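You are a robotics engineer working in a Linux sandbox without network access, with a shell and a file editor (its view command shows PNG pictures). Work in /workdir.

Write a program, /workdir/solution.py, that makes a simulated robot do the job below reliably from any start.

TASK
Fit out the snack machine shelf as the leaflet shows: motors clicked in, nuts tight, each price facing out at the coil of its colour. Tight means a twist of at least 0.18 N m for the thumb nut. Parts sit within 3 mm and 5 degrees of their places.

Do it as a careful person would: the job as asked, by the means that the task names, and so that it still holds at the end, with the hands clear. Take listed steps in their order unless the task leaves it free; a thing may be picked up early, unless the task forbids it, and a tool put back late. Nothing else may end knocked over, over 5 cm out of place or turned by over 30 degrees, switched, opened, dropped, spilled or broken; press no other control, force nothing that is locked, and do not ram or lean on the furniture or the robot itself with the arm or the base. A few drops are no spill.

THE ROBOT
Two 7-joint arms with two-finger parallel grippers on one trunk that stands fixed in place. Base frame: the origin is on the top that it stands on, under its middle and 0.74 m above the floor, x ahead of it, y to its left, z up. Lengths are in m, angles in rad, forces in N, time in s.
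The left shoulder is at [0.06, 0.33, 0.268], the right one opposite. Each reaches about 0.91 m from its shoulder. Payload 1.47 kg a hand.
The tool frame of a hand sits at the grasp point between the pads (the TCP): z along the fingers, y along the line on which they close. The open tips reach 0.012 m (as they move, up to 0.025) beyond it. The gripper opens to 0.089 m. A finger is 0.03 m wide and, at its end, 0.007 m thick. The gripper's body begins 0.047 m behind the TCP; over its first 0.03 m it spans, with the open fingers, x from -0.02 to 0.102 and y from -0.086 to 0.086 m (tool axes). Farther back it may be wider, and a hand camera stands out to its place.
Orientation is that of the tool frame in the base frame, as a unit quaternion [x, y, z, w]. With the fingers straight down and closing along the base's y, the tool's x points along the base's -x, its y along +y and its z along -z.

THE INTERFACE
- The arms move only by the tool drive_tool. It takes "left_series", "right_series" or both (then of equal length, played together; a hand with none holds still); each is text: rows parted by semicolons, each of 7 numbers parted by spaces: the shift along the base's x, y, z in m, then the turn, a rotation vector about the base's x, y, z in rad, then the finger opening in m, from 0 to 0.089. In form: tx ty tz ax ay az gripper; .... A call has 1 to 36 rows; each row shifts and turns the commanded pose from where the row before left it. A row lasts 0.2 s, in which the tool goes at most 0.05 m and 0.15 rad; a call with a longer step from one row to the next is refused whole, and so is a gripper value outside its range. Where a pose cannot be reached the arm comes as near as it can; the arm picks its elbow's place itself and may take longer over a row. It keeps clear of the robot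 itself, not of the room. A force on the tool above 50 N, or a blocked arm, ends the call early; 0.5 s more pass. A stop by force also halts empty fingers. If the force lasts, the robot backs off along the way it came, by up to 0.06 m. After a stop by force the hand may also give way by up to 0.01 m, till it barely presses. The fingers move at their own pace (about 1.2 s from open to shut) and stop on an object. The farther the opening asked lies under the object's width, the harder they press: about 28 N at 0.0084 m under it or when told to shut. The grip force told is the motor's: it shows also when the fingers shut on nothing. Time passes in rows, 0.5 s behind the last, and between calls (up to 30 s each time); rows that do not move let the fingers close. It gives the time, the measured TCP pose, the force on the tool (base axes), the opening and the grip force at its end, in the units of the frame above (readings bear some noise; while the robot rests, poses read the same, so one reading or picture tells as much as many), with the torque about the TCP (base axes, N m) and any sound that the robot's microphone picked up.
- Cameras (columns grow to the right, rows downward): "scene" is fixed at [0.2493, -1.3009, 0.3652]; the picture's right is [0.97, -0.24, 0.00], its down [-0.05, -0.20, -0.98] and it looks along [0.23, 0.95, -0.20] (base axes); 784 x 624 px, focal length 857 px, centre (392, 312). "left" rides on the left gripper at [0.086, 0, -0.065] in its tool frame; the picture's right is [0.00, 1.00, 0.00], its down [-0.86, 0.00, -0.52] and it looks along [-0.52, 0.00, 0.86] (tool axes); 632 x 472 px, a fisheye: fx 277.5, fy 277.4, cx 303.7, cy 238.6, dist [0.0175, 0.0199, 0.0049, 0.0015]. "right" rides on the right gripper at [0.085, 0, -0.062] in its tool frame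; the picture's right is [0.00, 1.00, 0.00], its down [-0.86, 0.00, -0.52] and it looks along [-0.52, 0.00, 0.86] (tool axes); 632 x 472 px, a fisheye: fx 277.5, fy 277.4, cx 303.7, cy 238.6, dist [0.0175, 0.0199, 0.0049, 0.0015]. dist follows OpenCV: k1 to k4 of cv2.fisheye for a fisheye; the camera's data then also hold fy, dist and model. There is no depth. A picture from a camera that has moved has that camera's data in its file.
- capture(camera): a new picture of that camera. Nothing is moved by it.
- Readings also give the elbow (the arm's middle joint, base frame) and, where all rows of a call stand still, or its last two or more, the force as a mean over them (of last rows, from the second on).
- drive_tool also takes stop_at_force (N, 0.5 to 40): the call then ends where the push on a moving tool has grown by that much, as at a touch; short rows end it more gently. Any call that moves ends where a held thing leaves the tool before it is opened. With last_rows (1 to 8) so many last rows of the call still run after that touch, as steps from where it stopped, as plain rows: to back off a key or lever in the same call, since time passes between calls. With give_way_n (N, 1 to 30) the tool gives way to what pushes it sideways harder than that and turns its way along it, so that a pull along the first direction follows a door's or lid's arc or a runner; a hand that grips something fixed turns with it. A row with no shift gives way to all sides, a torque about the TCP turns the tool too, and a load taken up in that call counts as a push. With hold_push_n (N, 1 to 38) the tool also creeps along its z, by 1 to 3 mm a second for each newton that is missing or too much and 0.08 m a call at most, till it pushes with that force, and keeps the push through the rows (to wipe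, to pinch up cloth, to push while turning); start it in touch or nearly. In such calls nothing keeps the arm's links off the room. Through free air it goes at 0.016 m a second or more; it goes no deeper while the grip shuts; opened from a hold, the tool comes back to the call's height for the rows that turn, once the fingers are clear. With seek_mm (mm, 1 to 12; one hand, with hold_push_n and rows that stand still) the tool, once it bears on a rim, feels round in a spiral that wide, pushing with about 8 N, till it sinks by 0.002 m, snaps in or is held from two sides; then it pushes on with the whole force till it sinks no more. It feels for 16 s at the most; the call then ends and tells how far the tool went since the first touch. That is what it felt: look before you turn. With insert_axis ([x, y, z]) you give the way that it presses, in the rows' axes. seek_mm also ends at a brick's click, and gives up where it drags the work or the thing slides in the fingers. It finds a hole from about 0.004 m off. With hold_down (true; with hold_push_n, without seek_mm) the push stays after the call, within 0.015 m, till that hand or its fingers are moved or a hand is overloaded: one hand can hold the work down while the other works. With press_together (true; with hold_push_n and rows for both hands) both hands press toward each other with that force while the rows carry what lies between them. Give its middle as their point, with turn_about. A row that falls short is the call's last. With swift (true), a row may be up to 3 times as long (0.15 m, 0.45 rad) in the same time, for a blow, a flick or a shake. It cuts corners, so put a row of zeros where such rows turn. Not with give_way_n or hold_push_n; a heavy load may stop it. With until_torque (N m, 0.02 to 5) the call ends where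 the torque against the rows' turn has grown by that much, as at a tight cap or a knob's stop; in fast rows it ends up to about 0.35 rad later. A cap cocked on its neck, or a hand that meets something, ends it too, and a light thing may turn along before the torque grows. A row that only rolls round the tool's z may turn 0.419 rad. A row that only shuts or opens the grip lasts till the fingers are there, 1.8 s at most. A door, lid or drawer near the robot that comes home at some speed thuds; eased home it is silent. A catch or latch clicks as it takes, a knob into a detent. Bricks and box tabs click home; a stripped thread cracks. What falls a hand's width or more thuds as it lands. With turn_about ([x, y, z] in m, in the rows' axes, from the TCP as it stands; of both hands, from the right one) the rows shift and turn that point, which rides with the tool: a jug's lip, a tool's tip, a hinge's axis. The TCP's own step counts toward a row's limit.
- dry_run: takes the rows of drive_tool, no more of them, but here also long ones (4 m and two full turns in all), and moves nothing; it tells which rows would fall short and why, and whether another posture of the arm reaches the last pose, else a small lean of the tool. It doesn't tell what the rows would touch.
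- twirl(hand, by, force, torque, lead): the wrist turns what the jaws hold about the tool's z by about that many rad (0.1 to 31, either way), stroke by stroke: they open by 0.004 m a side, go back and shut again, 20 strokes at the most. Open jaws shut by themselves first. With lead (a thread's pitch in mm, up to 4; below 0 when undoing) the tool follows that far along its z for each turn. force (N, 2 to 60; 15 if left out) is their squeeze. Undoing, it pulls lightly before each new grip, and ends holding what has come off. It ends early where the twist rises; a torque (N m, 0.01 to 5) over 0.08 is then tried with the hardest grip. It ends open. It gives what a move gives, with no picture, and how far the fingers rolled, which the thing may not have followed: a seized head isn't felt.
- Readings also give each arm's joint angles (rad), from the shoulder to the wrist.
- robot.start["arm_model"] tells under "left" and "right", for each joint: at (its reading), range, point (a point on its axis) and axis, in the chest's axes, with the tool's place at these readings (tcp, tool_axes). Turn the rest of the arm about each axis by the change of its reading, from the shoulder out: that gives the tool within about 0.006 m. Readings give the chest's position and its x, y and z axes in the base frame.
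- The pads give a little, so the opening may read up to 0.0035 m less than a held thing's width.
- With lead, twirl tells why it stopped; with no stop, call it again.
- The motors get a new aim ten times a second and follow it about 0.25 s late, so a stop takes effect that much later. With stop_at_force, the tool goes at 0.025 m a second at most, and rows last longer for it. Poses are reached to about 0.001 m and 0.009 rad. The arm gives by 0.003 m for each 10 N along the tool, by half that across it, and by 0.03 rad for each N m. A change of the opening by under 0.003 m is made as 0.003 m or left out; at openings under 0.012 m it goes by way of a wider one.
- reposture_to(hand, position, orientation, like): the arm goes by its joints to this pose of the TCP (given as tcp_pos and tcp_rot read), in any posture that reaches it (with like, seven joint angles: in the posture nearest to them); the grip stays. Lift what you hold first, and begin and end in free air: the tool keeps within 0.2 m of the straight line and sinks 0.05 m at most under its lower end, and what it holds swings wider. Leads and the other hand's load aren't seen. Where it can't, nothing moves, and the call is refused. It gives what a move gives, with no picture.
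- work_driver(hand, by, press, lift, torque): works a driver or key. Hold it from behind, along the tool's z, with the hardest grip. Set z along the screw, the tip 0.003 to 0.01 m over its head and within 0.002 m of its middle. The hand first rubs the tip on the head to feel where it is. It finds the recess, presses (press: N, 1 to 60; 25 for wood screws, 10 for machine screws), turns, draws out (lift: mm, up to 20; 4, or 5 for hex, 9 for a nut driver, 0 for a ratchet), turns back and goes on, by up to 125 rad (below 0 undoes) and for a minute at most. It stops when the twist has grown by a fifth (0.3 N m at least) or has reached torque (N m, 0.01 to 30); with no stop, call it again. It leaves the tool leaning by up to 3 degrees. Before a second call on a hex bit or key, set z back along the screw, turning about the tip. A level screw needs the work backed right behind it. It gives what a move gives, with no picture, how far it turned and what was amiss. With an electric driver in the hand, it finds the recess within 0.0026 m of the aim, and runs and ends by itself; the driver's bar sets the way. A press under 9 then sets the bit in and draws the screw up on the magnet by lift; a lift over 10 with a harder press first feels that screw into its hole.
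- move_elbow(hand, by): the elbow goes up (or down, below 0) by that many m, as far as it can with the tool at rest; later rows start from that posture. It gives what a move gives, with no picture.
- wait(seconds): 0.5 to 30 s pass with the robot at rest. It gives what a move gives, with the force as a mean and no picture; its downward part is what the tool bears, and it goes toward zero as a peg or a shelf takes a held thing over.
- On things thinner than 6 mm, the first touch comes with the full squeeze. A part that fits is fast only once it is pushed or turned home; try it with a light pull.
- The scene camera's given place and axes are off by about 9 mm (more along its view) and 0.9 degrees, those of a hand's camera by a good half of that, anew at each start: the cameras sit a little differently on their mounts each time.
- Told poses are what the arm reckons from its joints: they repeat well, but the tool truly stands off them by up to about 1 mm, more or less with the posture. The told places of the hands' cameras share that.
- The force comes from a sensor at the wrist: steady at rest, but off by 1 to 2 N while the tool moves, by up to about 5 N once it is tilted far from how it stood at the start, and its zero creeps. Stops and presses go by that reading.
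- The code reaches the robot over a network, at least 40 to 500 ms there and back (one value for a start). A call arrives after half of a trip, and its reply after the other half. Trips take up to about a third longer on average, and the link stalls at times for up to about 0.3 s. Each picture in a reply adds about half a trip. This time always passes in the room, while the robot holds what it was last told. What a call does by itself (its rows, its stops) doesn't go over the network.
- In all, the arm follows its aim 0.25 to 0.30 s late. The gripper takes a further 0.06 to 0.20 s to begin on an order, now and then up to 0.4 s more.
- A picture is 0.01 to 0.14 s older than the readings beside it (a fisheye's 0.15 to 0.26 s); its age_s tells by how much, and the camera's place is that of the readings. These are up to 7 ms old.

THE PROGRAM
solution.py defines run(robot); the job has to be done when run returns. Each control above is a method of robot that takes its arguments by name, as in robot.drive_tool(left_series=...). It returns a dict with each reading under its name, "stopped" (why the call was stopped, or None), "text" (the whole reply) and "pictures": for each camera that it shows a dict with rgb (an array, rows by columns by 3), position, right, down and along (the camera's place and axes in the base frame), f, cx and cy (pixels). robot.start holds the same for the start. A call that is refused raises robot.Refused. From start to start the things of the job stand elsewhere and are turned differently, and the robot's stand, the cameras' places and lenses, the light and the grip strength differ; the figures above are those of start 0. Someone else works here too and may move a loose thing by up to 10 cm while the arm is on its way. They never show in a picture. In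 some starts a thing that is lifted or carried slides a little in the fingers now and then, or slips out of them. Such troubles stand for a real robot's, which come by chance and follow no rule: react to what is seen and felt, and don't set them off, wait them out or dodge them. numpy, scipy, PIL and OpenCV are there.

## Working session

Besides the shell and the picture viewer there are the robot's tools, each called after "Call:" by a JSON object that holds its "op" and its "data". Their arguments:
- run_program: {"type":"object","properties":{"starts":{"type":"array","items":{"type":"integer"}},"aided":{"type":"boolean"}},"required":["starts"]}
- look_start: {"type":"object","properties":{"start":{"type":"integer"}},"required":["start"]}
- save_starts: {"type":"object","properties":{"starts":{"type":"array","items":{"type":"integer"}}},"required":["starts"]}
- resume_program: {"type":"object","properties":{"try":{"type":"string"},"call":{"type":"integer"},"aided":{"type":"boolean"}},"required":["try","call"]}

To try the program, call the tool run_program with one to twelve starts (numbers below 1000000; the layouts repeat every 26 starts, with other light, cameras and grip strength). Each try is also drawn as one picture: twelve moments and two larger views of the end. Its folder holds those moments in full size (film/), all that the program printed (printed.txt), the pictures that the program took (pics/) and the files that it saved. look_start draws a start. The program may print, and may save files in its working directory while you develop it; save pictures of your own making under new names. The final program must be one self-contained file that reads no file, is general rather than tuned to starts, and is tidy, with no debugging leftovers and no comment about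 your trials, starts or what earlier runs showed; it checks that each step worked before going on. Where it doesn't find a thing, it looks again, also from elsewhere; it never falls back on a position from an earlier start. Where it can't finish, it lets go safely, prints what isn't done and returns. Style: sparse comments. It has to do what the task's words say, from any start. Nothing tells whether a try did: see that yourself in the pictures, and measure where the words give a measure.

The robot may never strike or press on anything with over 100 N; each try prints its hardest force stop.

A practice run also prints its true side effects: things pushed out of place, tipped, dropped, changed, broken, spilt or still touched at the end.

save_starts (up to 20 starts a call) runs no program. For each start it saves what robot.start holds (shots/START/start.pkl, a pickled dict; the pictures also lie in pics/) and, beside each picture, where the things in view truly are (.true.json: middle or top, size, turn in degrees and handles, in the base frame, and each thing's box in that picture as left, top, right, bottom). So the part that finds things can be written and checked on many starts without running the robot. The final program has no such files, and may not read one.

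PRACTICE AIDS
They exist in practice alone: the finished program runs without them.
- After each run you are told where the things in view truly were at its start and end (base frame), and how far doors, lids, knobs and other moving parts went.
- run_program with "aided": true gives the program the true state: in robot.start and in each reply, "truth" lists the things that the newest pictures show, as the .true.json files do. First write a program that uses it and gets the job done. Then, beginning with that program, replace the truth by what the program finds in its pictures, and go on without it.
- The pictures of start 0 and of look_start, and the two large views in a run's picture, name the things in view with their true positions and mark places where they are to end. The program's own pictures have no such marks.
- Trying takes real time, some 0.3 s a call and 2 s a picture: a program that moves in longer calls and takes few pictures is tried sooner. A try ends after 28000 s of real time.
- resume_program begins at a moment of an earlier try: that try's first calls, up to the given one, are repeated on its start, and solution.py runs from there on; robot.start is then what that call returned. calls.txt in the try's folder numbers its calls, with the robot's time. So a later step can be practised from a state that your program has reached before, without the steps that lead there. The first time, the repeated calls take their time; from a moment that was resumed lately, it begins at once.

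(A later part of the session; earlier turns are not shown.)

```bash
cd /workdir; cat src/f_view.py src/h_cell.py
```

```text
# ---------------------------------------------------------------- cameras

MOUNT = frame(Rotation.from_matrix([[0, -0.856, -0.517], [1, 0, 0], [0, -0.517, 0.856]]).as_matrix(), (0.08635, 0, -0.0652))
UNSEEN = 255


class Camera:
    """A fisheye on a hand. Its place on the mount is corrected from its own pictures."""

    def __init__(self, picture):
        self.focal = np.array([picture['f'], picture['fy']], np.float32)
        self.centre = np.array([picture['cx'], picture['cy']], np.float32)
        self.bend = np.array(picture['dist'], np.float32)
        self.size = np.array(picture['rgb'].shape[1::-1])
        self.error, self.doubt, self.masks, self.wood = np.zeros(6), 0.012, {}, None
        grid = (np.dstack(np.meshgrid(*(np.arange(0.5, n, 2) for n in self.size))) - self.centre) / self.focal
        self.grid_shape, grid = grid.shape[:2], grid.reshape(-1, 2)
        angles = np.linspace(0, 1.6, 400)
        angle = np.interp(norm(grid), self.spread(angles), angles)
        self.rays = np.c_[unit(grid) * np.sin(angle)[:, None], np.cos(angle)].astype(np.float32)
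        self.rim = norm(grid) > 1.1

    @property
    def mount(self):
        return MOUNT @ twist(self.error)

    def spread(self, angle):
        s, k = angle * angle, self.bend
        return angle * (1 + s * (k[0] + s * (k[1] + s * (k[2] + s * k[3]))))

    def project(self, P):
        r = np.maximum(np.hypot(P[..., 0], P[..., 1]), 1e-9)
        return P[..., :2] * (self.spread(np.minimum(np.arctan2(r, P[..., 2]), 1.7)) / r)[..., None] * self.focal + self.centre

    def cells(self, pixels):
        """The half-size grid cell of each pixel; those outside fall on the rim."""
        column, row = (pixels[..., 0] * 0.5).astype(np.int32), (pixels[..., 1] * 0.5).astype(np.int32)
        rows, columns = self.grid_shape
        return np.where((column > 1) & (column < columns - 2) & (row > 1) & (row < rows - 2), row * columns + column, 0)

    def cast(self, solids, T, grown=0.0):
        """Depth and colour, over the half-size grid, of solids that stand at T in the camera's frame."""
        depth, colour = np.full(len(self.rays), np.inf, np.float32), np.zeros(len(self.rays), np.uint8)
        grid = np.arange(len(self.rays)).reshape(self.grid_shape)
        for s in solids:
            pixels = self.project(carry(T, s.outline)) / 2
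            pad = 2 + grown * 1800
            low, high = np.maximum(pixels.min(0) - pad, 0).astype(int), np.maximum(pixels.max(0) + pad, 0).astype(int)
            cells = grid[low[1]:high[1], low[0]:high[0]].ravel()
            normals = s.planes[:, :3] @ T[:3, :3].T
            slope = normals.astype(np.float32) @ self.rays[cells].T
            slope[np.abs(slope) < 1e-9] = 1e-9
            cut = (normals @ T[:3, 3] - s.planes[:, 3] + grown).astype(np.float32)[:, None] / slope
            enter, leave = np.where(slope < 0, cut, 0).max(0), np.where(slope > 0, cut, np.inf).min(0)
            hit = (enter < leave) & (enter < depth[cells])
            depth[cells[hit]], colour[cells[hit]] = enter[hit], s.colour
        cells = np.flatnonzero(depth < np.inf).astype(np.int32)
        return cells, depth[cells], colour[cells]

    def hand(self, opening):
        key = round(opening / MM), self.doubt
        if key not in self.masks:
            boxes = hand_boxes(opening) / MM
            boxes[8, 0, 1] = 27
            self.masks[key] = self.cast([box(*b, BLACK) for b in boxes[:9]], inv(self.mount), self.doubt)[:2]
        return self.masks[key]


class View:
    def __init__(self, camera, picture, arm):
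        self.camera, self.arm, self.opening = camera, arm, float(arm.read('opening'))
        told = frame(Rotation.from_matrix(np.c_[picture['right'], picture['down'], picture['along']]).as_matrix(),
                     picture['position']) @ inv(MOUNT)
        self.told = arm.pose @ twist(untwist(inv(arm.pose) @ told) * (0.3, 0.3, 0.3, 0.7, 0.7, 0.7))
        self.error, self.layers, self.tints, self.edges = np.zeros(6), {}, None, None
        self.image = cv2.GaussianBlur(picture['rgb'], (0, 0), 0.6)

    @property
    def tool(self):
        return self.told @ twist(self.error)

    @property
    def pose(self):
        return self.tool @ self.camera.mount

    def seen(self, thing):
        """A thing's pose in the camera's frame."""
        if thing.arm is None:
            return inv(self.pose) @ thing.pose
        return inv(self.camera.mount) @ thing.pose if thing.arm is self.arm else inv(self.pose) @ thing.arm.pose @ thing.pose

    @staticmethod
    def weight(kind, T):
        """Keeps a near view from drowning the others."""
        return norm(T[..., :3, :3] @ kind.mark + T[..., :3, 3]) / 0.3

    def scenery(self, things, hand=True):
        """Depth and colour of what is known to be in the picture, the hand included."""
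        camera = self.camera
        depth, colour = np.full(len(camera.rays), 9.0, np.float32), np.full(len(camera.rays), WOOD, np.uint8)
        for thing in things:
            T = self.seen(thing)
            if thing not in self.layers or np.abs(self.layers[thing][0] - T).max() > 0.0015:
                self.layers[thing] = T, camera.cast(thing.kind.shape.solids, T)
            cells, depths, colours = self.layers[thing][1]
            front = depths < depth[cells]
            depth[cells[front]], colour[cells[front]] = depths[front], colours[front]
        if hand:
            cells, depths = camera.hand(self.opening)
            front = depths < depth[cells]
            depth[cells[front]], colour[cells[front]] = depths[front], UNSEEN
        depth[camera.rim], colour[camera.rim] = 0, UNSEEN
        return depth, colour

    def edges_near(self, pixels, along, reach):
        """The offset across each edge to the best step in the picture, and how clear that step is."""
        across = np.c_[-along[:, 1], along[:, 0]]
        steps = np.arange(-reach - 1, reach + 1.01, 0.5)
        profile = 0
        for slide in (-1.2, 0, 1.2):
            grid = ((pixels + slide * along)[:, None] + steps[:, None] * across[:, None]).astype(np.float32)
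            profile = profile + cv2.remap(self.image, grid, None, cv2.INTER_CUBIC).astype(np.float32) / 3
        slope, steps = norm(profile[:, 2:] - profile[:, :-2]), steps[1:-1]
        peak = (slope[:, 1:-1] >= slope[:, 2:]) & (slope[:, 1:-1] > slope[:, :-2])
        merit = np.where(peak, np.sqrt(slope[:, 1:-1]) * np.exp(-0.5 * (steps[1:-1] / (0.8 * reach)) ** 2), 0)
        best, rows = merit.argmax(1) + 1, np.arange(len(pixels))
        a, b, c = slope[rows, best - 1], slope[rows, best], slope[rows, best + 1]
        clear = np.clip((b - 4) / 14, 0, 1) * peak.any(1)
        return across, np.where(clear > 0, steps[best] + 0.25 * (a - c) / np.minimum(a - 2 * b + c, -1e-6), 0), clear


# ---------------------------------------------------------------- fitting shapes to edges

LYING = np.array([0.02, 0.02, 1e-5, 1e-4, 1e-4, 0.3])
FREE = np.array([0.02, 0.02, 0.02, 0.3, 0.3, 0.3])
WOBBLE = np.array([2e-4, 2e-4, 2e-4, 7e-4, 7e-4, 7e-4])
MOUNTING = np.array([0.01, 0.01, 0.015, 0.015, 0.015, 0.015])


def outline(view, shape, T, depth):
    """Visible edge points of a shape at T in the camera's frame: points, tangents and which lie on its outline."""
    eye = inv(T)[:3, 3]
    facing = (np.einsum('nkd,nd->nk', shape.sides, unit(eye - shape.points)) > 0.02).sum(1)
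    pick = np.where(shape.sharp, facing > 0, facing == 1)
    points, tangents, outer = shape.points[pick], shape.tangents[pick], facing[pick] == 1
    if len(shape.wire):
        runs = shape.wire_runs
        aside = np.cross(runs, unit(eye - shape.wire))
        pick = norm(aside) > 0.5
        points = np.vstack([points] + [shape.wire[pick] + s * shape.wire_radius * unit(aside[pick]) for s in (1, -1)])
        tangents, outer = np.vstack([tangents, runs[pick], runs[pick]]), np.r_[outer, np.ones(2 * pick.sum(), bool)]
    P = carry(T, points)
    pick = np.flatnonzero(norm(P) < depth[view.camera.cells(view.camera.project(P))] + 0.004)
    pick = pick[~shape.hides(eye, points[pick])]
    return points[pick], tangents[pick], outer[pick]


class Sighting:
    """A thing's edges in one view, as far as they lie before the depth of everything else."""

    def __init__(self, thing, view, depth):
        self.thing, self.view = thing, view
        self.depth = cv2.erode(depth.reshape(view.camera.grid_shape), np.ones((3, 3), np.uint8)).ravel()
        self.chosen, self.slack = None, 0.02 if thing.kind is SHELF else 0.004

    def measure(self, reach):
        T, camera = self.view.seen(self.thing), self.view.camera
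        if self.chosen is None or np.abs(self.chosen[0] - T)[:3].max() > self.slack:
            self.chosen = T, outline(self.view, self.thing.kind.shape, T, self.depth)
        self.points, tangents, self.outer = self.chosen[1]
        if not len(self.points):
            return False
        self.P = carry(T, self.points)
        pixels = camera.project(self.P)
        run = (camera.project(self.P + 1e-4 * tangents @ T[:3, :3].T) - pixels) / 1e-4
        across, self.offset, self.clear = self.view.edges_near(pixels, unit(run), reach)
        self.length = norm(run) * self.thing.kind.shape.step
        self.pull = np.stack([((camera.project(self.P + 1e-5 * e) - pixels) * across).sum(1) / 1e-5 for e in (X, Y, Z)], 1)
        return True

    def support(self):
        """Edge length in pixels that the picture bears out, and the length there is."""
        if not self.measure(1.5):
            return 0.0, 0.0
        length = self.length * np.where(self.outer, 1.0, 0.4)
        return (length * np.minimum(2 * self.clear, 1) * np.exp(-(self.offset / 0.9) ** 2)).sum(), length.sum()


def sight(thing, view, things):
    return Sighting(thing, view, view.scenery([t for t in things if t is not thing])[0])


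def fit(sightings, freedom, reaches, views=(), cameras=()):
    """Moves the things in freedom, each within its spread, and the given views and cameras until the edges meet."""
    keys = [*freedom, *views, *cameras]
    blocks = {key: slice(6 * i, 6 * i + 6) for i, key in enumerate(keys)}
    prior = np.concatenate([*freedom.values()] + [WOBBLE] * len(views) + [MOUNTING] * len(cameras)) ** -2.0
    state = np.concatenate([np.zeros(6 * len(freedom))] + [gear.error for gear in keys[len(freedom):]])
    for reach in reaches:
        terms = []
        for s in sightings:
            if not s.measure(reach):
                continue
            view, thing, parts = s.view, s.thing, {}
            if thing in freedom:
                pull = s.pull @ (view.seen(thing) @ inv(thing.pose))[:3, :3]
                parts[thing] = np.c_[pull, np.cross(carry(thing.pose, s.points) - thing.middle, pull)]
            if view in views and thing.arm is not view.arm:
                pull = s.pull @ view.camera.mount[:3, :3].T
                parts[view] = -np.c_[pull, np.cross(carry(view.camera.mount, s.P), pull)]
            if view.camera in cameras:
                parts[view.camera] = -np.c_[s.pull, np.cross(s.P, s.pull)]
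            if parts:
                terms.append((np.r_[tuple(blocks[k] for k in parts)], np.hstack(list(parts.values())),
                              s.offset, s.clear * np.minimum(s.length / 3, 1)))
        step = np.zeros(len(state))
        for k in range(5):
            normal, target = np.diag(prior), -prior * state
            for columns, J, offset, weight in terms:
                weighted = J.T * weight / (1 + ((offset - J @ step[columns]) / max(0.5, 0.7 * reach * 0.7 ** k)) ** 2) ** 2
                normal[np.ix_(columns, columns)] += weighted @ J
                target[columns] += weighted @ offset
            step = np.linalg.solve(normal, target)
        state += step
        for t in freedom:
            t.pose = shift(*t.middle) @ twist(step[blocks[t]]) @ shift(*-t.middle) @ t.pose
        for gear in keys[len(freedom):]:
            gear.error = state[blocks[gear]].copy()


def finger_sighting(view):
    fingers = Thing(Kind('fingers', BLACK, finger_shape(view.opening)), np.eye(4))
    fingers.arm = view.arm
    sighting = Sighting(fingers, view, view.scenery([], hand=False)[0])
    points, tangents, outer = outline(view, fingers.kind.shape, inv(MOUNT), sighting.depth)
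    keep = outer & (points[:, 2] > tip(view.opening) - 0.026)
    sighting.chosen, sighting.slack = (np.eye(4), (points[keep], tangents[keep], outer[keep])), np.inf
    return sighting


def centre_on_fingers(camera, views):
    """Finds the camera's shift on its mount from the dark outline of the fingers."""
    span = np.arange(-10, 11) * 0.002
    shifts = np.array(list(itertools.product(span, span, 1.5 * span)), np.float32)
    merit = np.zeros(len(shifts))
    for view in views:
        sighting = finger_sighting(view)
        points, tangents, _ = sighting.chosen[1]
        outward = unit(np.cross(tangents, MOUNT[:3, 3] - points)) * 0.8 * MM
        outward[sighting.thing.kind.shape.hides(MOUNT[:3, 3], 2 * (points + outward / 4) - MOUNT[:3, 3])] *= -1
        light = cv2.GaussianBlur(np.log(view.image.mean(2, dtype=np.float32) + 12), (0, 0), 1.2)
        outside, inside = (cv2.remap(light, camera.project(carry(inv(MOUNT), points + s * outward).astype(np.float32)
                                                           - shifts[:, None]), None, cv2.INTER_LINEAR) for s in (1, -1))
        merit += np.clip(outside - inside, -0.3, 0.8).sum(1)
    camera.error, camera.doubt = np.r_[shifts[merit.argmax()], 0, 0, 0], 0.003


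# ---------------------------------------------------------------- keeping track of the table

SURVEY = (('right', 0.36, -0.56, -38, 0.2, 0.089), ('left', 0.42, -0.02, -45, 0.5, 0.089),
          ('left', 0.16, -0.05, -75, 0.1, 0.089), ('left', 0.39, 0.12, -30, 0.1, 0.03), ('left', 0.3, 0.19, -40, -0.15, 0.089),
          ('right', 0.55, -0.52, -15, 0.5, 0.06), ('right', 0.53, -0.24, 10, 0.5, 0.03), ('right', 0.37, -0.12, 35, 0.2, 0.089))
SURVEY_HEIGHT, OVER_LEAFLET, OVER_PARTS = 0.32, 0.27, 0.075
TOUCH_UP = np.array([0.002, 0.002, 1e-5, 1e-4, 1e-4, 0.03])
SLIDING = np.array([0.003, 0.0004, 0.003, 0.005, 0.08, 0.005])


def plausible(thing):
    return (thing is not None and thing.edge_share > 0.42 and thing.extent > 40
            and (thing.kind.colour == GREY or thing.colour_share > 0.05))


def certain(thing):
    return plausible(thing) and thing.edge_share > 0.5 and thing.lead > max(30, 0.04 * thing.merit)


class Table:
    """The arms, what they have seen, and where things are taken to be."""

    def __init__(self, robot):
        self.robot, self.state = robot, dict(robot.start)
        self.arms = {name: Arm(robot, self.state, name) for name in ('left', 'right')}
        self.things = [Thing(MAST, np.eye(4))] + [arm.column for arm in self.arms.values()]
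        self.parts, self.views, self.shelf, self.stocked = [], [], None, False
        self.sides = self.walls = np.zeros((0, 3))

    def other(self, arm):
        return next(a for a in self.arms.values() if a is not arm)

    def known(self, but=None):
        return [t for t in self.things if not t.lost and t is not but]

    def around(self, arm, but=None, idle_arm=True):
        clouds = [carry(t.pose, t.kind.shape.cloud) for t in self.known(but) if t.arm is None and t is not arm.column]
        if idle_arm:
            clouds.append(self.other(arm).cloud())
        unknown = not self.stocked or any(t.lost for t in self.parts)
        floor = OVER_LEAFLET if not len(self.walls) else OVER_PARTS if unknown else 0.0
        return Surroundings(np.vstack(clouds), carry(arm.column.pose, COLUMN.shape.cloud), floor, self.walls)

    def go(self, arm, goal, jaw=None):
        q, cost = arm.postures([goal])
        if cost[0] == np.inf:
            raise Snag('out of reach')
        arm.travel(self.around(arm), goal, q[0], jaw)

    def make_way(self, arm, postures):
        """Folds the other arm away from where this one is about to go."""
        other, stops = self.other(arm), np.array([arm.joints, *postures])
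        sweep = np.vstack([arm.cloud(q) for a, b in zip(stops, stops[1:]) for q in np.linspace(a, b, 7)])
        tree = cKDTree(np.vstack([sweep, sweep + 0.08 * Z]))

        def crowding(q):
            return np.exp(-tree.query(other.cloud(q))[0] / 0.025).sum()

        now = crowding(other.joints)
        if now < 0.3:
            return
        parks = [hanging((*(other.chain.shoulder[:2] + 0.27 * ring(1, 1, phase=angle / 2 / np.pi)[0]), 0.34), angle + side)
                 for angle in np.radians(range(-170, 180, 20)) for side in (-1.2, 0, 1.2)]
        around, (joints, costs) = self.around(other), other.postures(parks)
        costs = [crowding(q) + 0.05 * (cost + np.abs(q - other.joints).sum()) if cost < np.inf else cost
                 for q, cost in zip(joints, costs)]
        for i in np.argsort(costs):
            if costs[i] > 0.8 * now:
                return
            if around.hand_gap(parks[i], 0.089) > 0.02 and other.route(around, other.aim, other.joints, parks[i], joints[i], 0.089):
                return other.travel(around, parks[i], joints[i])

    def snap(self, arm):
        arm.call('wait', seconds=0.5)
        picture = self.robot.capture(camera=arm.name)['pictures'][arm.name]
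        arm.camera = arm.camera or Camera(picture)
        view = View(arm.camera, picture, arm)
        floor = ground(view)
        develop(view, (view.scenery(self.known())[0] == 9) & within(self.sides, floor) & (norm(floor - (0.35, -0.2)) < 0.6))
        self.views = self.views[-17:] + [view]
        return view

    def look(self, point, distance=0.2, facing=np.zeros(3), arm=None, jaw=0.089):
        """Takes a picture of a point from a new side, along the facing axis if it can."""
        seen = [unit(point - v.pose[:3, 3]) * min(1, 1.4 * distance / norm(point - v.pose[:3, 3]))
                for v in self.views if arm in (None, v.arm)]
        poses, merits = [], []
        for yaw, lean in itertools.product(np.arange(16) * np.pi / 8, (-0.35, -0.05, 0.3)):
            T = hanging((0, 0, 0), yaw, lean)
            eye = T @ MOUNT @ turn(X, 0.15)
            poses.append(moved(T, point - eye[:3, 2] * distance - eye[:3, 3]))
            place = point - eye[:3, 2] * distance
            hidden = any(t.kind.shape.hides(carry(inv(t.pose), place), carry(inv(t.pose), [point - 0.06 * eye[:3, 2]]))[0]
                         for t in self.known() if t.arm is None)
            merits.append(6 * abs(eye[:3, 2] @ facing) - 10 * hidden
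                          - sum(5 * (d @ d) * np.exp(-norm(unit(d) - eye[:3, 2]) ** 2 / 0.3) for d in seen))
        options = []
        for a in [arm] if arm else [a for a in self.arms.values() if not a.load]:
            joints, costs = a.postures(poses)
            costs += 0.15 * np.abs(joints - a.joints).max(1) + 2 * norm(a.aim[:3, 3] - point) - merits
            options += [(cost, a, T, q) for cost, T, q in zip(costs, poses, joints) if cost < np.inf]
        arounds = {a: self.around(a, idle_arm=False) for a in self.arms.values()}
        for _, a, T, q in sorted(options, key=lambda option: option[0]):
            if (arounds[a].hand_gap(T, 0.089) > 0.012 and arounds[a].links_gap(a.links(q))[0] > 0.015
                    and a.route(arounds[a], a.aim, a.joints, T, q, 0.089)):
                self.make_way(a, [q])
                a.travel(self.around(a), T, q, jaw)
                return self.snap(a)
        if distance > 0.5:
            raise Snag('no place to look from')
        return self.look(point, distance + 0.06, facing, arm, jaw)

    def blind_spot(self, near):
        """The place on the table that has been seen worst, favouring those near a point."""
        grid = np.dstack(np.meshgrid(*(np.arange(a, b, 0.03) for a, b in zip(*WORK_AREA)), 0.03))
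        reach = np.min([norm(grid[..., :2] - arm.chain.shoulder[:2]) for arm in self.arms.values()], axis=0)
        need = within(self.sides, grid, 0.03) * (reach < 0.85) / (1 if near is None else 1 + (norm(grid - near) / 0.07) ** 3)
        for view in self.views:
            P = carry(inv(view.pose), grid)
            cells = view.camera.cells(view.camera.project(P))
            shown = 0.3 * ~view.camera.rim[cells] + 0.7 * (norm(P) < view.scenery(self.known())[0][cells])
            need = need * np.exp(-2 * shown * np.minimum(0.3 / norm(P), 1) ** 3)
        return grid.reshape(-1, 3)[cv2.GaussianBlur(need, (0, 0), 1.5).argmax()]

    def search(self, thing, near):
        kind, search = thing.kind, Search(self.views, self.known(), self.sides)
        if not self.stocked:
            return search.lying(kind, [shift(0, 0, 5 * MM)] + kind.rests[1:] if kind in TAGS.values() else kind.rests)
        found = search.lying(kind, kind.rests, near, self.shelf, thing.haunts)
        tumbled = search.tumbled(kind, near, found)
        return tumbled if tumbled and (not found or tumbled.merit > found.merit + 0.15 * abs(found.merit) + 15) else found

    def locate(self, thing, near=None, looks=9):
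        """Finds a lost thing, looking again from other sides until it is sure of it."""
        kind = thing.kind
        for attempt in range(looks + 1):
            found = self.search(thing, near if attempt < 5 else None) if self.views else None
            if certain(found) or plausible(found) and attempt >= 3:
                thing.pose, thing.lost, thing.tilted = found.pose, False, found.tilted
                return
            if attempt == looks:
                raise Snag(f'cannot find the {kind.name}')
            if plausible(found) or found and found.edge_share > 0.3 and attempt % 2:
                self.look(found.middle, 0.15 + 0.5 * kind.shape.radius, found.pose[:3, np.ptp(kind.bounds, axis=1).argmin()])
            else:
                self.look(self.blind_spot(near), 0.22)

    def lose(self, thing, *views):
        thing.lost, thing.seat, self.views = True, None, list(views)

    def refit(self, thing, view):
        """Touches up the pose of a thing at rest from one view; tells whether it is still about there."""
        spread = TOUCH_UP + thing.tilted * np.array([0, 0, 0.001, 0.02, 0.02, 0])
        found = Search([view], self.known(thing), self.sides).near(thing.kind, [thing.pose], spread, spread / 5)
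        if plausible(found):
            thing.pose = found.pose
        return plausible(found)

    def audit(self, view, but=None):
        """Marks the loose parts as lost that are not where this view should show them."""
        for thing in self.parts:
            if thing is not but and thing.seat is None and thing.arm is None and not thing.lost \
                    and norm(thing.middle - view.pose[:3, 3]) < 0.3:
                found = Search([view], self.known(thing), self.sides).judge(thing.kind, thing.pose, TOUCH_UP / 3)
                if found.extent > 150 and found.edge_share < 0.25:
                    self.lose(thing, view)

    def gauge_load(self, view):
        """Measures how the held part sits in the fingers."""
        thing = view.arm.load
        search = Search([view], self.known(thing), self.sides, view.arm)
        spread = SLIDING + (len(thing.kind.shape.wire) > 0) * np.array([0, 0, 0, 0.03, 0, 0.03])
        kept = search.judge(thing.kind, thing.pose, spread / 20)
        slid = search.near(thing.kind, [thing.pose], spread, spread / 10)
        thing.pose = (slid if slid.merit > kept.merit + 0.12 * abs(kept.merit) + 5 else kept).pose

    def gauge_shelf(self, view):
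        for spread in (None, np.array([0.005, 0.005, 0, 0, 0, 0.03])):
            if spread is not None:
                self.shelf.pose = Search([view], self.known(self.shelf), self.sides).near(
                    SHELF, [self.shelf.pose], spread, TOUCH_UP).pose
            sighting = sight(self.shelf, view, self.known())
            fit([sighting], {self.shelf: TOUCH_UP / 3}, (4, 3, 2, 1.5), [view])
            borne, length = sighting.support()
            if borne > 0.33 * length:
                break
        for thing in self.parts:
            if thing.seat is not None:
                thing.pose = self.shelf.pose @ thing.seat

    def add(self, kind, pose=None):
        thing = Thing(kind, np.eye(4) if pose is None else pose)
        if pose is None:
            self.locate(thing)
        self.things.append(thing)
        return thing

    def calibrate(self, reaches, views=()):
        """Fits the shelf and the cameras' mounts together; tells how much of the shelf's edges then shows."""
        sightings = [sight(self.shelf, view, self.known()) for view in self.views]
        fit(sightings + [finger_sighting(view) for view in self.views], {self.shelf: LYING}, reaches, views,
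            [arm.camera for arm in self.arms.values()])
        borne, length = np.sum([s.support() for s in sightings], axis=0)
        return borne / (length + 1)

    def survey(self):
        for arm in self.arms.values():
            arm.glide(moved(arm.aim, (0, 0, max(SURVEY_HEIGHT - arm.aim[2, 3], 0))))
        for name, x, y, yaw, lean, jaw in SURVEY:
            self.go(self.arms[name], hanging((x, y, SURVEY_HEIGHT), np.radians(yaw), lean), jaw)
            self.snap(self.arms[name])

    def find_shelf(self):
        for attempt in range(4):
            for arm in self.arms.values():
                centre_on_fingers(arm.camera, [view for view in self.views if view.arm is arm])
            self.sides = table_sides(self.views, np.array([arm.chain.shoulder[:2] for arm in self.arms.values()]))
            self.shelf = Search(self.views, self.known(), self.sides).lying(SHELF, SHELF.rests)
            if self.shelf and self.calibrate((6, 5, 4, 3, 2)) > 0.42:
                break
            self.look(self.shelf.middle if self.shelf and attempt % 2 == 0 else self.blind_spot(None), 0.4)
        else:
            raise Snag('cannot find the shelf')
        self.things.append(self.shelf)
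        leaflet = self.add(LEAFLET)
        self.walls = np.delete(self.sides, (self.sides[:, :2] @ leaflet.pose[:2, 1]).argmin(), axis=0)
        for name, jaw in itertools.product(('right', 'left'), (0.089, 0.045, 0.014)):
            self.look(self.shelf.pose[:3, 3], 0.23, Z, self.arms[name], jaw)
        self.calibrate((4, 3, 2, 1.5, 1.5), self.views)
        for arm in self.arms.values():
            arm.camera.doubt = 0.0015

    def take_stock(self):
        self.parts = [self.add(kind) for kind in (*COILS.values(), MOTOR, MOTOR, MOTOR, *TAGS.values(), COVER, NUT, NUT)]
        tags = [t for t in self.parts if t.kind in TAGS.values()]
        self.add(HOLDER, planar(*np.median([t.middle[:2] for t in tags], axis=0), heading(tags[0].pose)))
        rack = self.add(FULL_RACK)
        rack.kind = RACK
        self.parts += [self.add(DIVIDER, rack.pose @ shift(x * MM, 0, 8 * MM)) for x in (-22, 22)]
        for view in self.views:
            view.layers.clear()
        self.stocked = True
```

```bash
cd /workdir; cat src/g_find.py src/i_plan.py
```

```text
# ---------------------------------------------------------------- finding things

WORK_AREA = (-0.3, -1.0), (1.05, 0.65)
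# Per colour, against the table's: warmth, its rise with shade, its spread, greenness, its spread, range of lightness.
PALETTE = np.array([
    (0.0, 0.28, 0.035, 0.002, 0.012, -0.3, 0.15), (-0.27, 0.04, 0.03, -0.03, 0.01, -1.9, -0.35),
    (-0.2, 0.03, 0.035, -0.03, 0.01, -2.2, -1.0), (-0.065, 0.07, 0.035, -0.01, 0.012, -0.7, -0.05),
    (-0.23, 0.13, 0.04, -0.02, 0.014, -0.5, 0.15), (-0.17, 0.15, 0.05, -0.02, 0.014, -0.5, 0.25),
    (0.0, 0.2, 0.06, 0.01, 0.014, -1.0, 0.1), (-0.95, 0.2, 0.13, -0.115, 0.02, -1.4, -0.2),
    (0.85, 0.0, 0.11, -0.36, 0.05, -1.4, -0.4), (1.0, 0.0, 0.13, 0.36, 0.06, -1.1, -0.2),
    (-0.03, 0.0, 0.1, 0.46, 0.08, -1.5, -0.4)], np.float32)


def tints(pixels, wood):
    """How well each pixel matches each colour, as eight times its log odds against the best."""
    r, g, b = np.log((pixels + 10) / (wood + 10)).astype(np.float32).T[:, :, None]
    warm, rise, warm_spread, green, green_spread, low, high = PALETTE.T
    light = (r + g + b) / 3
    blur = 1 + np.clip(-light, 0, 1.2)
    off = (((r - b - warm + rise * np.maximum(light, -1.2)) / (warm_spread * blur)) ** 2
           + ((g - (r + b) / 2 - green) / (green_spread * blur)) ** 2
           + ((light - np.clip(light, low, high)) / 0.25) ** 2)
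    odds = -4 * np.log1p(off / 5) - 0.5 * np.log(warm_spread * green_spread * (high - low + 0.5))
    return np.clip(8 * (odds - odds.max(1, keepdims=True)), -127, 0).astype(np.int8)


def grain(image):
    """The strength and direction of edges as the cosine and sine of twice their angle, sharp to blurred."""
    gx, gy = (cv2.Sobel(image, cv2.CV_32F, *order, scale=0.25) for order in ((1, 0), (0, 1)))
    xx, yy, xy = (gx * gx).sum(2), (gy * gy).sum(2), (gx * gy).sum(2)
    field = np.dstack([xx - yy, 2 * xy]) / (xx + yy + 250)[..., None]
    field = cv2.resize(field, None, fx=0.5, fy=0.5, interpolation=cv2.INTER_AREA)
    return [(cv2.GaussianBlur(field, (0, 0), blur) * blur).reshape(-1, 2).astype(np.float16) for blur in (0.8, 1.8, 4)]


def ground(view, height=0.0):
    """Where each ray of a view meets a level plane."""
    T = view.pose
    rays = view.camera.rays @ T[:3, :3].T
    return T[:2, 3] + rays[:, :2] * ((height - T[2, 3]) / np.minimum(rays[:, 2:], -0.01))


def develop(view, bare):
    """Reads a view's colours against those of the table, which may show in the bare cells."""
    pixels = cv2.resize(view.image, None, fx=0.5, fy=0.5, interpolation=cv2.INTER_AREA).reshape(-1, 3).astype(np.float32)
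    r, g, b = np.log(pixels + 10).T
    wooden = bare & (pixels[:, 1] > 110) & (np.abs(r - b - 0.33) < 0.17) & (np.abs(g - (r + b) / 2 - 0.04) < 0.08)
    if wooden.sum() > 2500 or view.camera.wood is None:
        view.camera.wood = np.median(pixels[wooden if wooden.any() else bare], axis=0)
    view.tints, view.edges = tints(pixels, view.camera.wood), grain(view.image)


def overhead(view, grid):
    """For a level grid of points: their cells in a view, their distances and the edges there as seen from above."""
    P = carry(inv(view.pose), grid)
    pixels = view.camera.project(P)
    cells = view.camera.cells(pixels)
    across = np.sqrt(view.edges[0][cells] @ (1, 1j))
    dy, dx = ((d @ (1, -1j) * across).real for d in np.gradient(pixels, axis=(0, 1)))
    return cells, norm(P), np.abs(across) ** 2 * np.exp(2j * np.arctan2(dy, dx))


def table_sides(views, bases):
    """The four sides of the table top, each as an outward normal and its distance from the origin."""
    step = 0.005
    grid = np.dstack(np.meshgrid(np.arange(-0.6, 1.5, step), np.arange(-1.5, 1.2, step), 0.0))
    votes, field, weight = 0, 0, 0.1
    for view in views:
        cells, far, edges = overhead(view, grid)
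        odds, trust = view.tints / 8, (view.scenery([])[1][cells] != UNSEEN) / far ** 2
        votes = votes + trust * np.tanh((odds[:, WOOD] - np.delete(odds, [WOOD, IVORY, GREY], 1).max(1)) / 2)[cells]
        field, weight = field + trust * edges, weight + trust
    rows, columns = np.nonzero(np.abs(field / weight)[5:-5, 5:-5] > 0.05) + np.array([[5], [5]])
    points, field, wooden = grid[rows, columns, :2], (field / weight)[rows, columns], votes / weight > 0.3

    def side(normal):
        right, up = np.round(4 * normal).astype(int)
        strength = np.clip((field * np.conj(normal @ (1, 1j)) ** 2).real, 0, 0.16) * wooden[rows - up, columns - right]
        profile = np.convolve(np.bincount(((points @ normal + 2.5) * 1000).astype(int), strength, 5000), np.ones(12), 'same')
        profile[:int(((bases @ normal).max() + 2.54) * 1000)] = 0
        last = np.flatnonzero(profile >= 0.45 * profile.max()).max()
        return *normal, (last - 30 + profile[last - 30:last + 1].argmax()) / 1000 - 2.5, profile.max()

    options = np.array([[side(n) for n in ring(1, 4, phase=phase)] for phase in np.arange(0, 1, 1 / 120)])
    return options[options[..., 3].sum(1).argmax(), :, :3]


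def within(sides, points, margin=0.0):
    return (points[..., :2] @ sides[:, :2].T < sides[:, 2] - margin).all(-1)


def nudged(poses, centre, steps):
    """Poses shifted and turned, each about its own copy of a point."""
    turns = Rotation.from_rotvec(steps[:, 3:]).as_matrix()
    arms, out = poses[:, :3, :3] @ centre, poses.copy()
    out[:, :3, :3] = turns @ poses[:, :3, :3]
    out[:, :3, 3] += steps[:, :3] + arms - out[:, :3, :3] @ centre
    return out


def apart(kind, A, B):
    """How far two poses of a kind differ, as the largest shift of its corners."""
    corners = corners_of(kind.bounds[None])
    return min(norm(carry(A, corners) - carry(B @ twin, corners)).max() for twin in kind.twins)


class Search:
    """Looks for one more thing in some views, given the others."""

    def __init__(self, views, others, sides, arm=None):
        self.views, self.others, self.sides, self.arm = views, others, sides, arm
        self.random, self.layers = np.random.default_rng(0), []
        for view in views:
            depth, colour = view.scenery(others)
            known = (colour != UNSEEN) & ((depth < 9) | within(sides, ground(view)))
            behind = np.take_along_axis(view.tints, np.where(known, colour, 0)[:, None].astype(int), 1)
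            gain = np.tanh((view.tints - np.maximum(behind, -32).astype(np.float32)) / 24) * known[:, None]
            self.layers.append((view, depth, gain.astype(np.float16)))

    def seeds(self, kind, heights, count, near=None):
        """Places where the kind's colour shows and is not yet accounted for."""
        step = kind.mark_size / 3
        low, high = WORK_AREA if near is None else (near[:2] - 0.16, near[:2] + 0.16)
        grid = np.stack(np.meshgrid(heights, *(np.arange(a, b, step) for a, b in zip(low, high)), indexing='ij'), -1)
        points = grid.reshape(-1, 3)[:, [1, 2, 0]]
        total, weight = np.zeros(len(points)), np.full(len(points), 3.0)
        for view, depth, gain in self.layers:
            P = carry(inv(view.pose), points)
            cells = view.camera.cells(view.camera.project(P))
            trust = (norm(P) < depth[cells] + 0.004) / (norm(P) ** 2 + 0.05)
            total, weight = total + trust * np.maximum(gain[cells, kind.colour], 0), weight + trust
        merit = (within(self.sides, points) * (total / weight) ** 2).reshape(grid.shape[:3])
        merit = np.array([cv2.GaussianBlur(level, (0, 0), 1.3) for level in merit]).ravel()
        found = []
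        while len(found) < count and merit.max() > (0.15 * found[0][1] if found else 0.002):
            found.append((points[merit.argmax()], merit.max()))
            merit[norm(points - found[-1][0]) < 1.5 * kind.mark_size] = -1
        return [point for point, _ in found]

    def traces(self, kind, rest, count, near=None):
        """Poses at which the edges of the kind's top show, for things that are much like the table in colour."""
        step, points = 0.003, carry(rest, kind.shape.points)
        top = points[:, 2] > points[:, 2].max() - 0.5 * MM
        height, runs = points[top, 2].mean(), kind.shape.tangents[top] @ rest[:3, :3].T
        low, high = (WORK_AREA if near is None else (near[:2] - 0.25, near[:2] + 0.25))
        grid = np.dstack(np.meshgrid(*(np.arange(a, b, step) for a, b in zip(low, high)), height))
        field, weight = 0, 3.0
        for view, depth, _ in self.layers:
            cells, far, lines = overhead(view, grid)
            trust = (far < depth[cells]) / (far ** 2 + 0.05)
            field, weight = field + trust * lines, weight + trust
        field = field / weight * within(self.sides, grid)
        radius = int(norm(points[:, :2]).max() / step) + 2
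        yaws, merit = np.radians(np.arange(0, 360, 4)), []
        for yaw in yaws:
            columns, rows = np.round(carry(turn(Z, yaw), points[top])[:, :2] / step).astype(int).T + radius
            stencil = np.zeros((2 * radius + 1, 2 * radius + 1), complex)
            np.add.at(stencil, (rows, columns), -(unit(runs) @ (1, 1j, 0) * np.exp(1j * yaw)) ** 2)
            merit.append(sum(cv2.filter2D(part(field).astype(np.float32), -1, part(stencil).astype(np.float32))
                             for part in (np.real, np.imag)).astype(np.float16))
        merit = np.array(merit)
        best, which, found = merit.max(0), merit.argmax(0), []
        for _ in range(count):
            row, column = np.unravel_index(best.argmax(), best.shape)
            centre = planar(*grid[row, column, :2], yaws[which[row, column]])
            found += [centre @ turn(Z, half) @ rest for half in (0, np.pi)]
            best[max(row - 3, 0):row + 4, max(column - 3, 0):column + 4] = -1
        return found

    def rough(self, kind, poses, slack):
        """A quick merit for many poses, blind to what a thing hides of itself."""
        shape, merit = kind.shape, np.zeros(len(poses))
        every, each = len(shape.patches) // 110 + 1, len(shape.points) // 110 + 1
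        faces, colours = shape.patches[::every], shape.patch_colours[::every]
        lines = np.vstack([shape.points[::each], shape.wire[::2]])
        tangents = np.vstack([shape.tangents[::each], shape.wire_runs[::2]])
        points = np.vstack([faces, lines, lines + tangents * 2 * MM]).astype(np.float32)
        sides, sharp = shape.sides[::each], shape.sharp[::each]
        for view, depth, gain in self.layers:
            T = ((inv(view.camera.mount) if self.arm else inv(view.pose)) @ poses).astype(np.float32)
            eye = -np.einsum('nd,ndk->nk', T[:, :3, 3], T[:, :3, :3])
            P = points @ T[:, :3, :3].transpose(0, 2, 1) + T[:, None, :3, 3]
            far, pixels = np.sqrt(np.einsum('nkd,nkd->nk', P, P)), view.camera.project(P)
            cells = view.camera.cells(pixels[:, :-len(lines)])
            seen = far[:, :-len(lines)] < depth[cells] + 0.004
            a, b = len(faces), len(faces) + len(lines)
            facing = np.maximum(eye @ shape.patch_normals[::every].T - (faces * shape.patch_normals[::every]).sum(1), 0)
            area = facing / far[:, :a] ** 3 * every * (2 * shape.step * view.camera.focal[0]) ** 2
            turned = sum(eye @ n.T > (n * shape.points[::each]).sum(1) for n in (sides[:, 0], sides[:, 1]))
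            length = np.c_[np.where(turned == 1, 1, 0.4 * (turned == 2) * sharp) * each * shape.step,
                           np.full((len(poses), len(shape.wire[::2])), 0.012)] / (2 * MM)
            u, v = np.moveaxis(pixels[:, b:] - pixels[:, a:b], -1, 0)
            field = view.edges[np.searchsorted((1.5, 5), slack * view.camera.focal[0] / np.median(far[:, 0]))][cells[:, a:]]
            match = ((v * v - u * u) * field[..., 0] - 2 * u * v * field[..., 1]) / (np.hypot(u, v) + 1e-6)
            merit += (0.004 / kind.mark_size * (seen[:, :a] * area * gain[cells[:, :a], colours]).sum(1)
                      + (seen[:, a:] * length * match).sum(1)) * view.weight(kind, T)
        return merit

    def climb(self, kind, poses, spread, keep):
        """Random ascent from many poses; gives the best ones that differ from each other."""
        slack = max(spread[:3].max(), 0.5 * spread[3:].max() * kind.shape.radius)
        merit = np.concatenate([self.rough(kind, poses[i:i + 500], slack) for i in range(0, len(poses), 500)])
        scales = np.geomspace(1, 0.0006 / slack, int(2.6 * np.log(slack / 0.0004)) + 1)
        for scale, count in zip(scales, np.geomspace(90, 10, len(scales))):
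            poses = self.distinct(kind, poses, merit, max(count, keep))
            tries = int(np.clip(300 / len(poses), 10, 40))
            steps = self.random.normal(size=(len(poses), tries, 6)) * spread * scale
            steps[:, 0] = 0
            trials = nudged(np.repeat(poses, tries, 0), kind.mark, steps.reshape(-1, 6))
            merit = self.rough(kind, trials, slack * scale).reshape(len(poses), tries)
            poses, merit = trials[np.arange(len(poses)) * tries + merit.argmax(1)], merit.max(1)
        return self.distinct(kind, poses, merit, keep)

    @staticmethod
    def distinct(kind, poses, merit, count):
        marks = corners_of(kind.bounds[None])[[0, 3, 5, 6]] if len(kind.twins) < 3 else np.array([(0, 0, 0), (0, 0, 0.02)])
        marks = marks @ poses[:, :3, :3].transpose(0, 2, 1) + poses[:, None, :3, 3]
        chosen, merit = [], merit.copy()
        while len(chosen) < count and merit.max() > -np.inf:
            chosen.append(merit.argmax())
            merit[norm(marks - marks[chosen[-1]]).max(1) < min(0.35 * kind.mark_size, 0.012)] = -np.inf
        return poses[chosen]

    def judge(self, kind, pose, freedom, reaches=(3, 2, 1.5)):
        """Fits a thing to the edges; gives it with its merit and the share of its edges and colour that show."""
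        thing = Thing(kind, pose)
        thing.arm = self.arm
        sightings = [Sighting(thing, view, depth) for view, depth, _ in self.layers]
        fit(sightings, {thing: freedom}, reaches)
        sums = np.zeros(4)
        for s, (view, depth, gain) in zip(sightings, self.layers):
            T = view.seen(thing)
            cells, depths, colours = view.camera.cast(kind.shape.solids, T)
            front = depths < depth[cells] + 0.002
            sums += np.r_[s.support(), 4 * gain[cells[front], colours[front]].sum(dtype=float), 4 * front.sum()] * view.weight(kind, T)
        thing.merit = sums[0] - 0.3 * sums[1] + 0.004 / kind.mark_size * sums[2]
        thing.edge_share, thing.colour_share, thing.extent = sums[0] / (sums[1] + 8), sums[2] / (sums[3] + 30), sums[1]
        return thing

    def near(self, kind, poses, spread, freedom, keep=3):
        """The likeliest thing near any of the poses."""
        things = [self.judge(kind, pose, freedom) for pose in [*self.climb(kind, np.array(poses), spread, keep), poses[0]]]
        return max(things, key=lambda t: t.merit)

    def best(self, kind, poses, spread, freedom):
        """The same, with its lead over the ways to mistake it."""
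        first = self.near(kind, poses, spread, freedom, 4)
        others = [moved(T, (0, 0, kind.foot(first.pose) - kind.foot(T))) for T in first.pose @ np.reshape(kind.mixups, (-1, 4, 4))]
        others = self.climb(kind, np.array(others), spread / 3, len(others)) if others else []
        things = sorted([first] + [self.judge(kind, pose, freedom) for pose in others], key=lambda t: -t.merit)
        things[0].lead = things[0].merit - (things[1].merit if things[1:] else 0)
        return things[0]

    def guesses(self, kind, rests, near, lifts=(0,)):
        if kind.colour == GREY:
            return [pose for rest in rests for lift in lifts for pose in self.traces(kind, moved(rest, lift * Z), 30, near)], 0.004, 0.03
        heights = np.unique(np.round([carry(rest, kind.mark)[2] + lift for rest in rests for lift in lifts], 2))
        step = np.clip(0.012 / kind.shape.radius, 0.12, 0.3)
        poses = [planar(*seed[:2], yaw) @ moved(rest, (*-mark[:2], min(lifts, key=lambda lift: abs(mark[2] + lift - seed[2]))))
                 for seed in self.seeds(kind, heights, 4, near) for yaw in np.arange(0, 2 * np.pi / len(kind.twins), step)
                 for rest in rests for mark in [carry(rest, kind.mark)]]
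        return poses, 0.3 * kind.mark_size, 0.7 * step

    def lying(self, kind, rests, near=None, shelf=None, haunts=()):
        """The likeliest thing of a kind that lies in one of the given ways, on the table or on the shelf."""
        poses, slack, swing = self.guesses(kind, rests, near)
        if shelf:
            poses = [moved(T, FLOOR * MM * Z * (np.abs(carry(inv(shelf.pose) @ T, kind.shape.middle)[:2]) < (0.11, 0.125)).all())
                     for T in poses]
        poses = [*haunts, *poses]
        return self.best(kind, poses, np.array([slack, slack, 0, 0, 0, swing]), LYING) if poses else None

    def tumbled(self, kind, near, lying):
        """The likeliest thing of a kind in any pose, as when it has fallen onto others."""
        poses, slack, swing = self.guesses(kind, kind.rests, near, (0.01, 0.03, 0.05))
        poses = np.repeat([*poses, *[lying.pose] * 20] if lying else poses, 4, axis=0)
        if not len(poses):
            return None
        poses = nudged(poses, kind.mark, self.random.normal(size=(len(poses), 6)) * (0, 0, 0.004, 0.3, 0.3, 0))
        found = self.best(kind, poses, np.array([slack, slack, slack, 0.15, 0.15, max(swing, 0.1)]), FREE)
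        found.tilted = True
        return found if kind.foot(found.pose) > -0.003 else None


# ---------------------------------------------------------------- choosing how to move a part

class Hold:
    """An arm on a part in one pose: the grasp, the joint angles, the opening that clears it and what all that costs."""

    def __init__(self, arm, grasp, pose, q, cost):
        self.arm, self.grasp, self.pose, self.q, self.cost = arm, grasp, pose, q, cost
        self.gape = self.back = None

    @property
    def tool(self):
        return self.pose @ self.grasp.pose


def holds(arm, pairs):
    """Those pairs of a grasp and a part's pose that the arm reaches from above, the handiest first."""
    pairs = [(grasp, pose, cost) for grasp, pose, cost in pairs if (pose[2, :3] @ grasp.pose[:3, 2]) < -0.35]
    if not pairs:
        return []
    tools = np.array([pose @ grasp.pose for grasp, pose, _ in pairs])
    joints, strains = arm.postures(tools)
    found = [Hold(arm, grasp, pose, q, cost + strain + 3 * (1 + T[2, 2]))
             for (grasp, pose, cost), T, q, strain in zip(pairs, tools, joints, strains) if strain < np.inf]
    return sorted(found, key=lambda hold: hold.cost)


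def workable(hold, kind, around):
    """Whether the hand has room there and on its way in and out; sets the opening and adds what a tight fit costs."""
    arm, T, grasp = hold.arm, hold.tool, hold.grasp
    if around.hand_gap(T, grasp.width) < 0.0003 or around.links_gap(arm.links(hold.q))[0] < 0.01:
        return False
    own = carry(inv(grasp.pose), kind.shape.cloud)
    ways = [T, moved(T, 0.015 * Z)] + [T @ shift(0, 0, -back) for back in (0.012, 0.03, 0.055)]
    room, hold.gape = max((min(box_gaps(hand_boxes(gape), own).min(), 0.008, *(around.hand_gap(W, gape) for W in ways)), gape)
                          for gape in grasp.gapes)
    if room < 0.0007:
        return False
    backs = np.array([0.085, 0.065, 0.045])
    tools = np.array([T @ shift(0, 0, -back) for back in backs])
    joints, found = arm.chain.settle(tools, np.tile(hold.q, (3, 1)))
    found &= (arm.strain(joints) < np.inf) & np.array([around.hand_gap(W, 0.05) > 0.006 for W in tools])
    hold.back, hold.cost = backs[found.argmax()], hold.cost + 6 * np.exp(-room / 0.002) + found.argmax()
    return found.any()


def first_workable(options, kind, arounds, count, tries=120):
    found = (hold for hold in options[:tries] if workable(hold, kind, arounds[hold.arm]))
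    return sorted(itertools.islice(found, count), key=lambda hold: hold.cost)


class Planner:
    """Plans for one part, with everything else where it is now."""

    def __init__(self, table, thing):
        self.table, self.thing, self.kind = table, thing, thing.kind
        self.arounds = {arm: table.around(arm, thing, idle_arm=False) for arm in table.arms.values()}

    def picks(self, pose, grasps, count):
        return [hold for arm in self.arounds for hold in first_workable(
            holds(arm, [(g, pose, g.cost + self.thing.failures.get((arm, g), 0)) for g in grasps]), self.kind, self.arounds, count)]

    def puts(self, choices):
        """Holds for putting down, from pairs of a pick and a target with its extra cost."""
        found = []
        for arm in self.arounds:
            pairs = [(pick.grasp, target, pick.cost + extra) for pick, target, extra in choices if pick.arm is arm]
            found += holds(arm, pairs)
        picks = {(pick.arm, pick.grasp): pick for pick, _, _ in choices}
        for put in found:
            put.pick = picks[put.arm, put.grasp]
            put.cost += 0.25 * np.abs(put.q - put.pick.q).max() + 3 * norm(put.tool[:3, 3] - put.pick.tool[:3, 3])
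        return sorted(found, key=lambda hold: hold.cost)

    def direct(self, pose, seat, count=4):
        """The best way to take the part from a pose straight to its seat, if there is one."""
        picks = self.picks(pose, [g for g in self.kind.grasps if g.firm], 4 * count)
        puts = self.puts([(pick, seat @ twin, 0) for pick in picks for twin in self.kind.twins])
        return next(iter(first_workable(puts, self.kind, self.arounds, count)), None)

    def spots(self, near, count):
        """Free places on the table, each as the level pose of the part's middle, and how cramped they are."""
        random, table = np.random.default_rng(len(self.thing.failures)), self.table
        points = np.c_[near[:2] + random.normal(size=(3000, 2)) * random.choice((0.05, 0.15, 0.35), (3000, 1)), np.zeros(3000)]
        clutter = np.vstack([carry(t.pose, t.kind.shape.cloud) for t in table.known(self.thing) if t.arm is None])
        room = cKDTree(clutter[clutter[:, 2] < 0.15, :2]).query(points[:, :2])[0] - self.kind.shape.radius
        free = np.flatnonzero((room > 0.012) & within(table.sides, points, self.kind.shape.radius + 0.05))[:count]
        return [(planar(*points[i, :2], random.uniform(0, 2 * np.pi)), 3 * np.exp(-room[i] / 0.025)) for i in free]

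    def rest(self, picks, seat, worst=np.inf):
        """The best way to put the part down on the table, less than worst off its seated tilt or fit to go straight in."""
        rests = [(moved(rest, carry(rest, self.kind.shape.middle) * (-1, -1, 0)), tilt(rest, seat)) for rest in self.kind.rests]
        ways = [(pick, rest, off) for pick in picks for rest, off in rests
                if rest[2, :3] @ pick.grasp.pose[:3, 2] < -0.35 and (off < worst or off < 0.1)]
        ways = sorted(ways, key=lambda way: way[0].cost + 8 * way[2] + 3 * (1 + way[1][2, :3] @ way[0].grasp.pose[:3, 2]))
        ways = [way for way in ways if self.clears_table(way[0].grasp, way[1])][:14]
        spots = self.spots(picks[0].tool[:3, 3], 2600 // len(ways)) if ways else []
        puts = self.puts([(pick, spot @ rest, cramped + 8 * off) for pick, rest, off in ways for spot, cramped in spots])
        best = None
        for put in first_workable(puts, self.kind, self.arounds, 14, 400):
            if best and put.cost > best.cost - 4:
                break
            onward = self.direct(put.pose, seat, 1)
            if onward or tilt(put.pose, seat) < worst:
                put.cost += onward.cost if onward else 14
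                best = put if not best or put.cost < best.cost else best
        return best

    @staticmethod
    def clears_table(grasp, rest):
        return all(carry(rest @ grasp.pose, corners_of(hand_boxes(opening)))[:, 2].min() > 0.0003
                   for opening in (grasp.width, grasp.gapes[-1]))

    def next_move(self, seat):
        """A hold to put the part with, its pick beside it, and whether that puts it in its seat."""
        pose = self.thing.pose
        direct = self.direct(pose, seat)
        if direct and direct.cost < 16:
            return direct, True
        rest = self.rest(self.picks(pose, self.kind.grasps, 30), seat, tilt(pose, seat) - 0.2)
        return (direct, True) if direct and (not rest or direct.cost < rest.cost + 3) else (rest, False)


def tilt(A, B):
    return np.arccos(np.clip(A[2, :3] @ B[2, :3], -1, 1))
```

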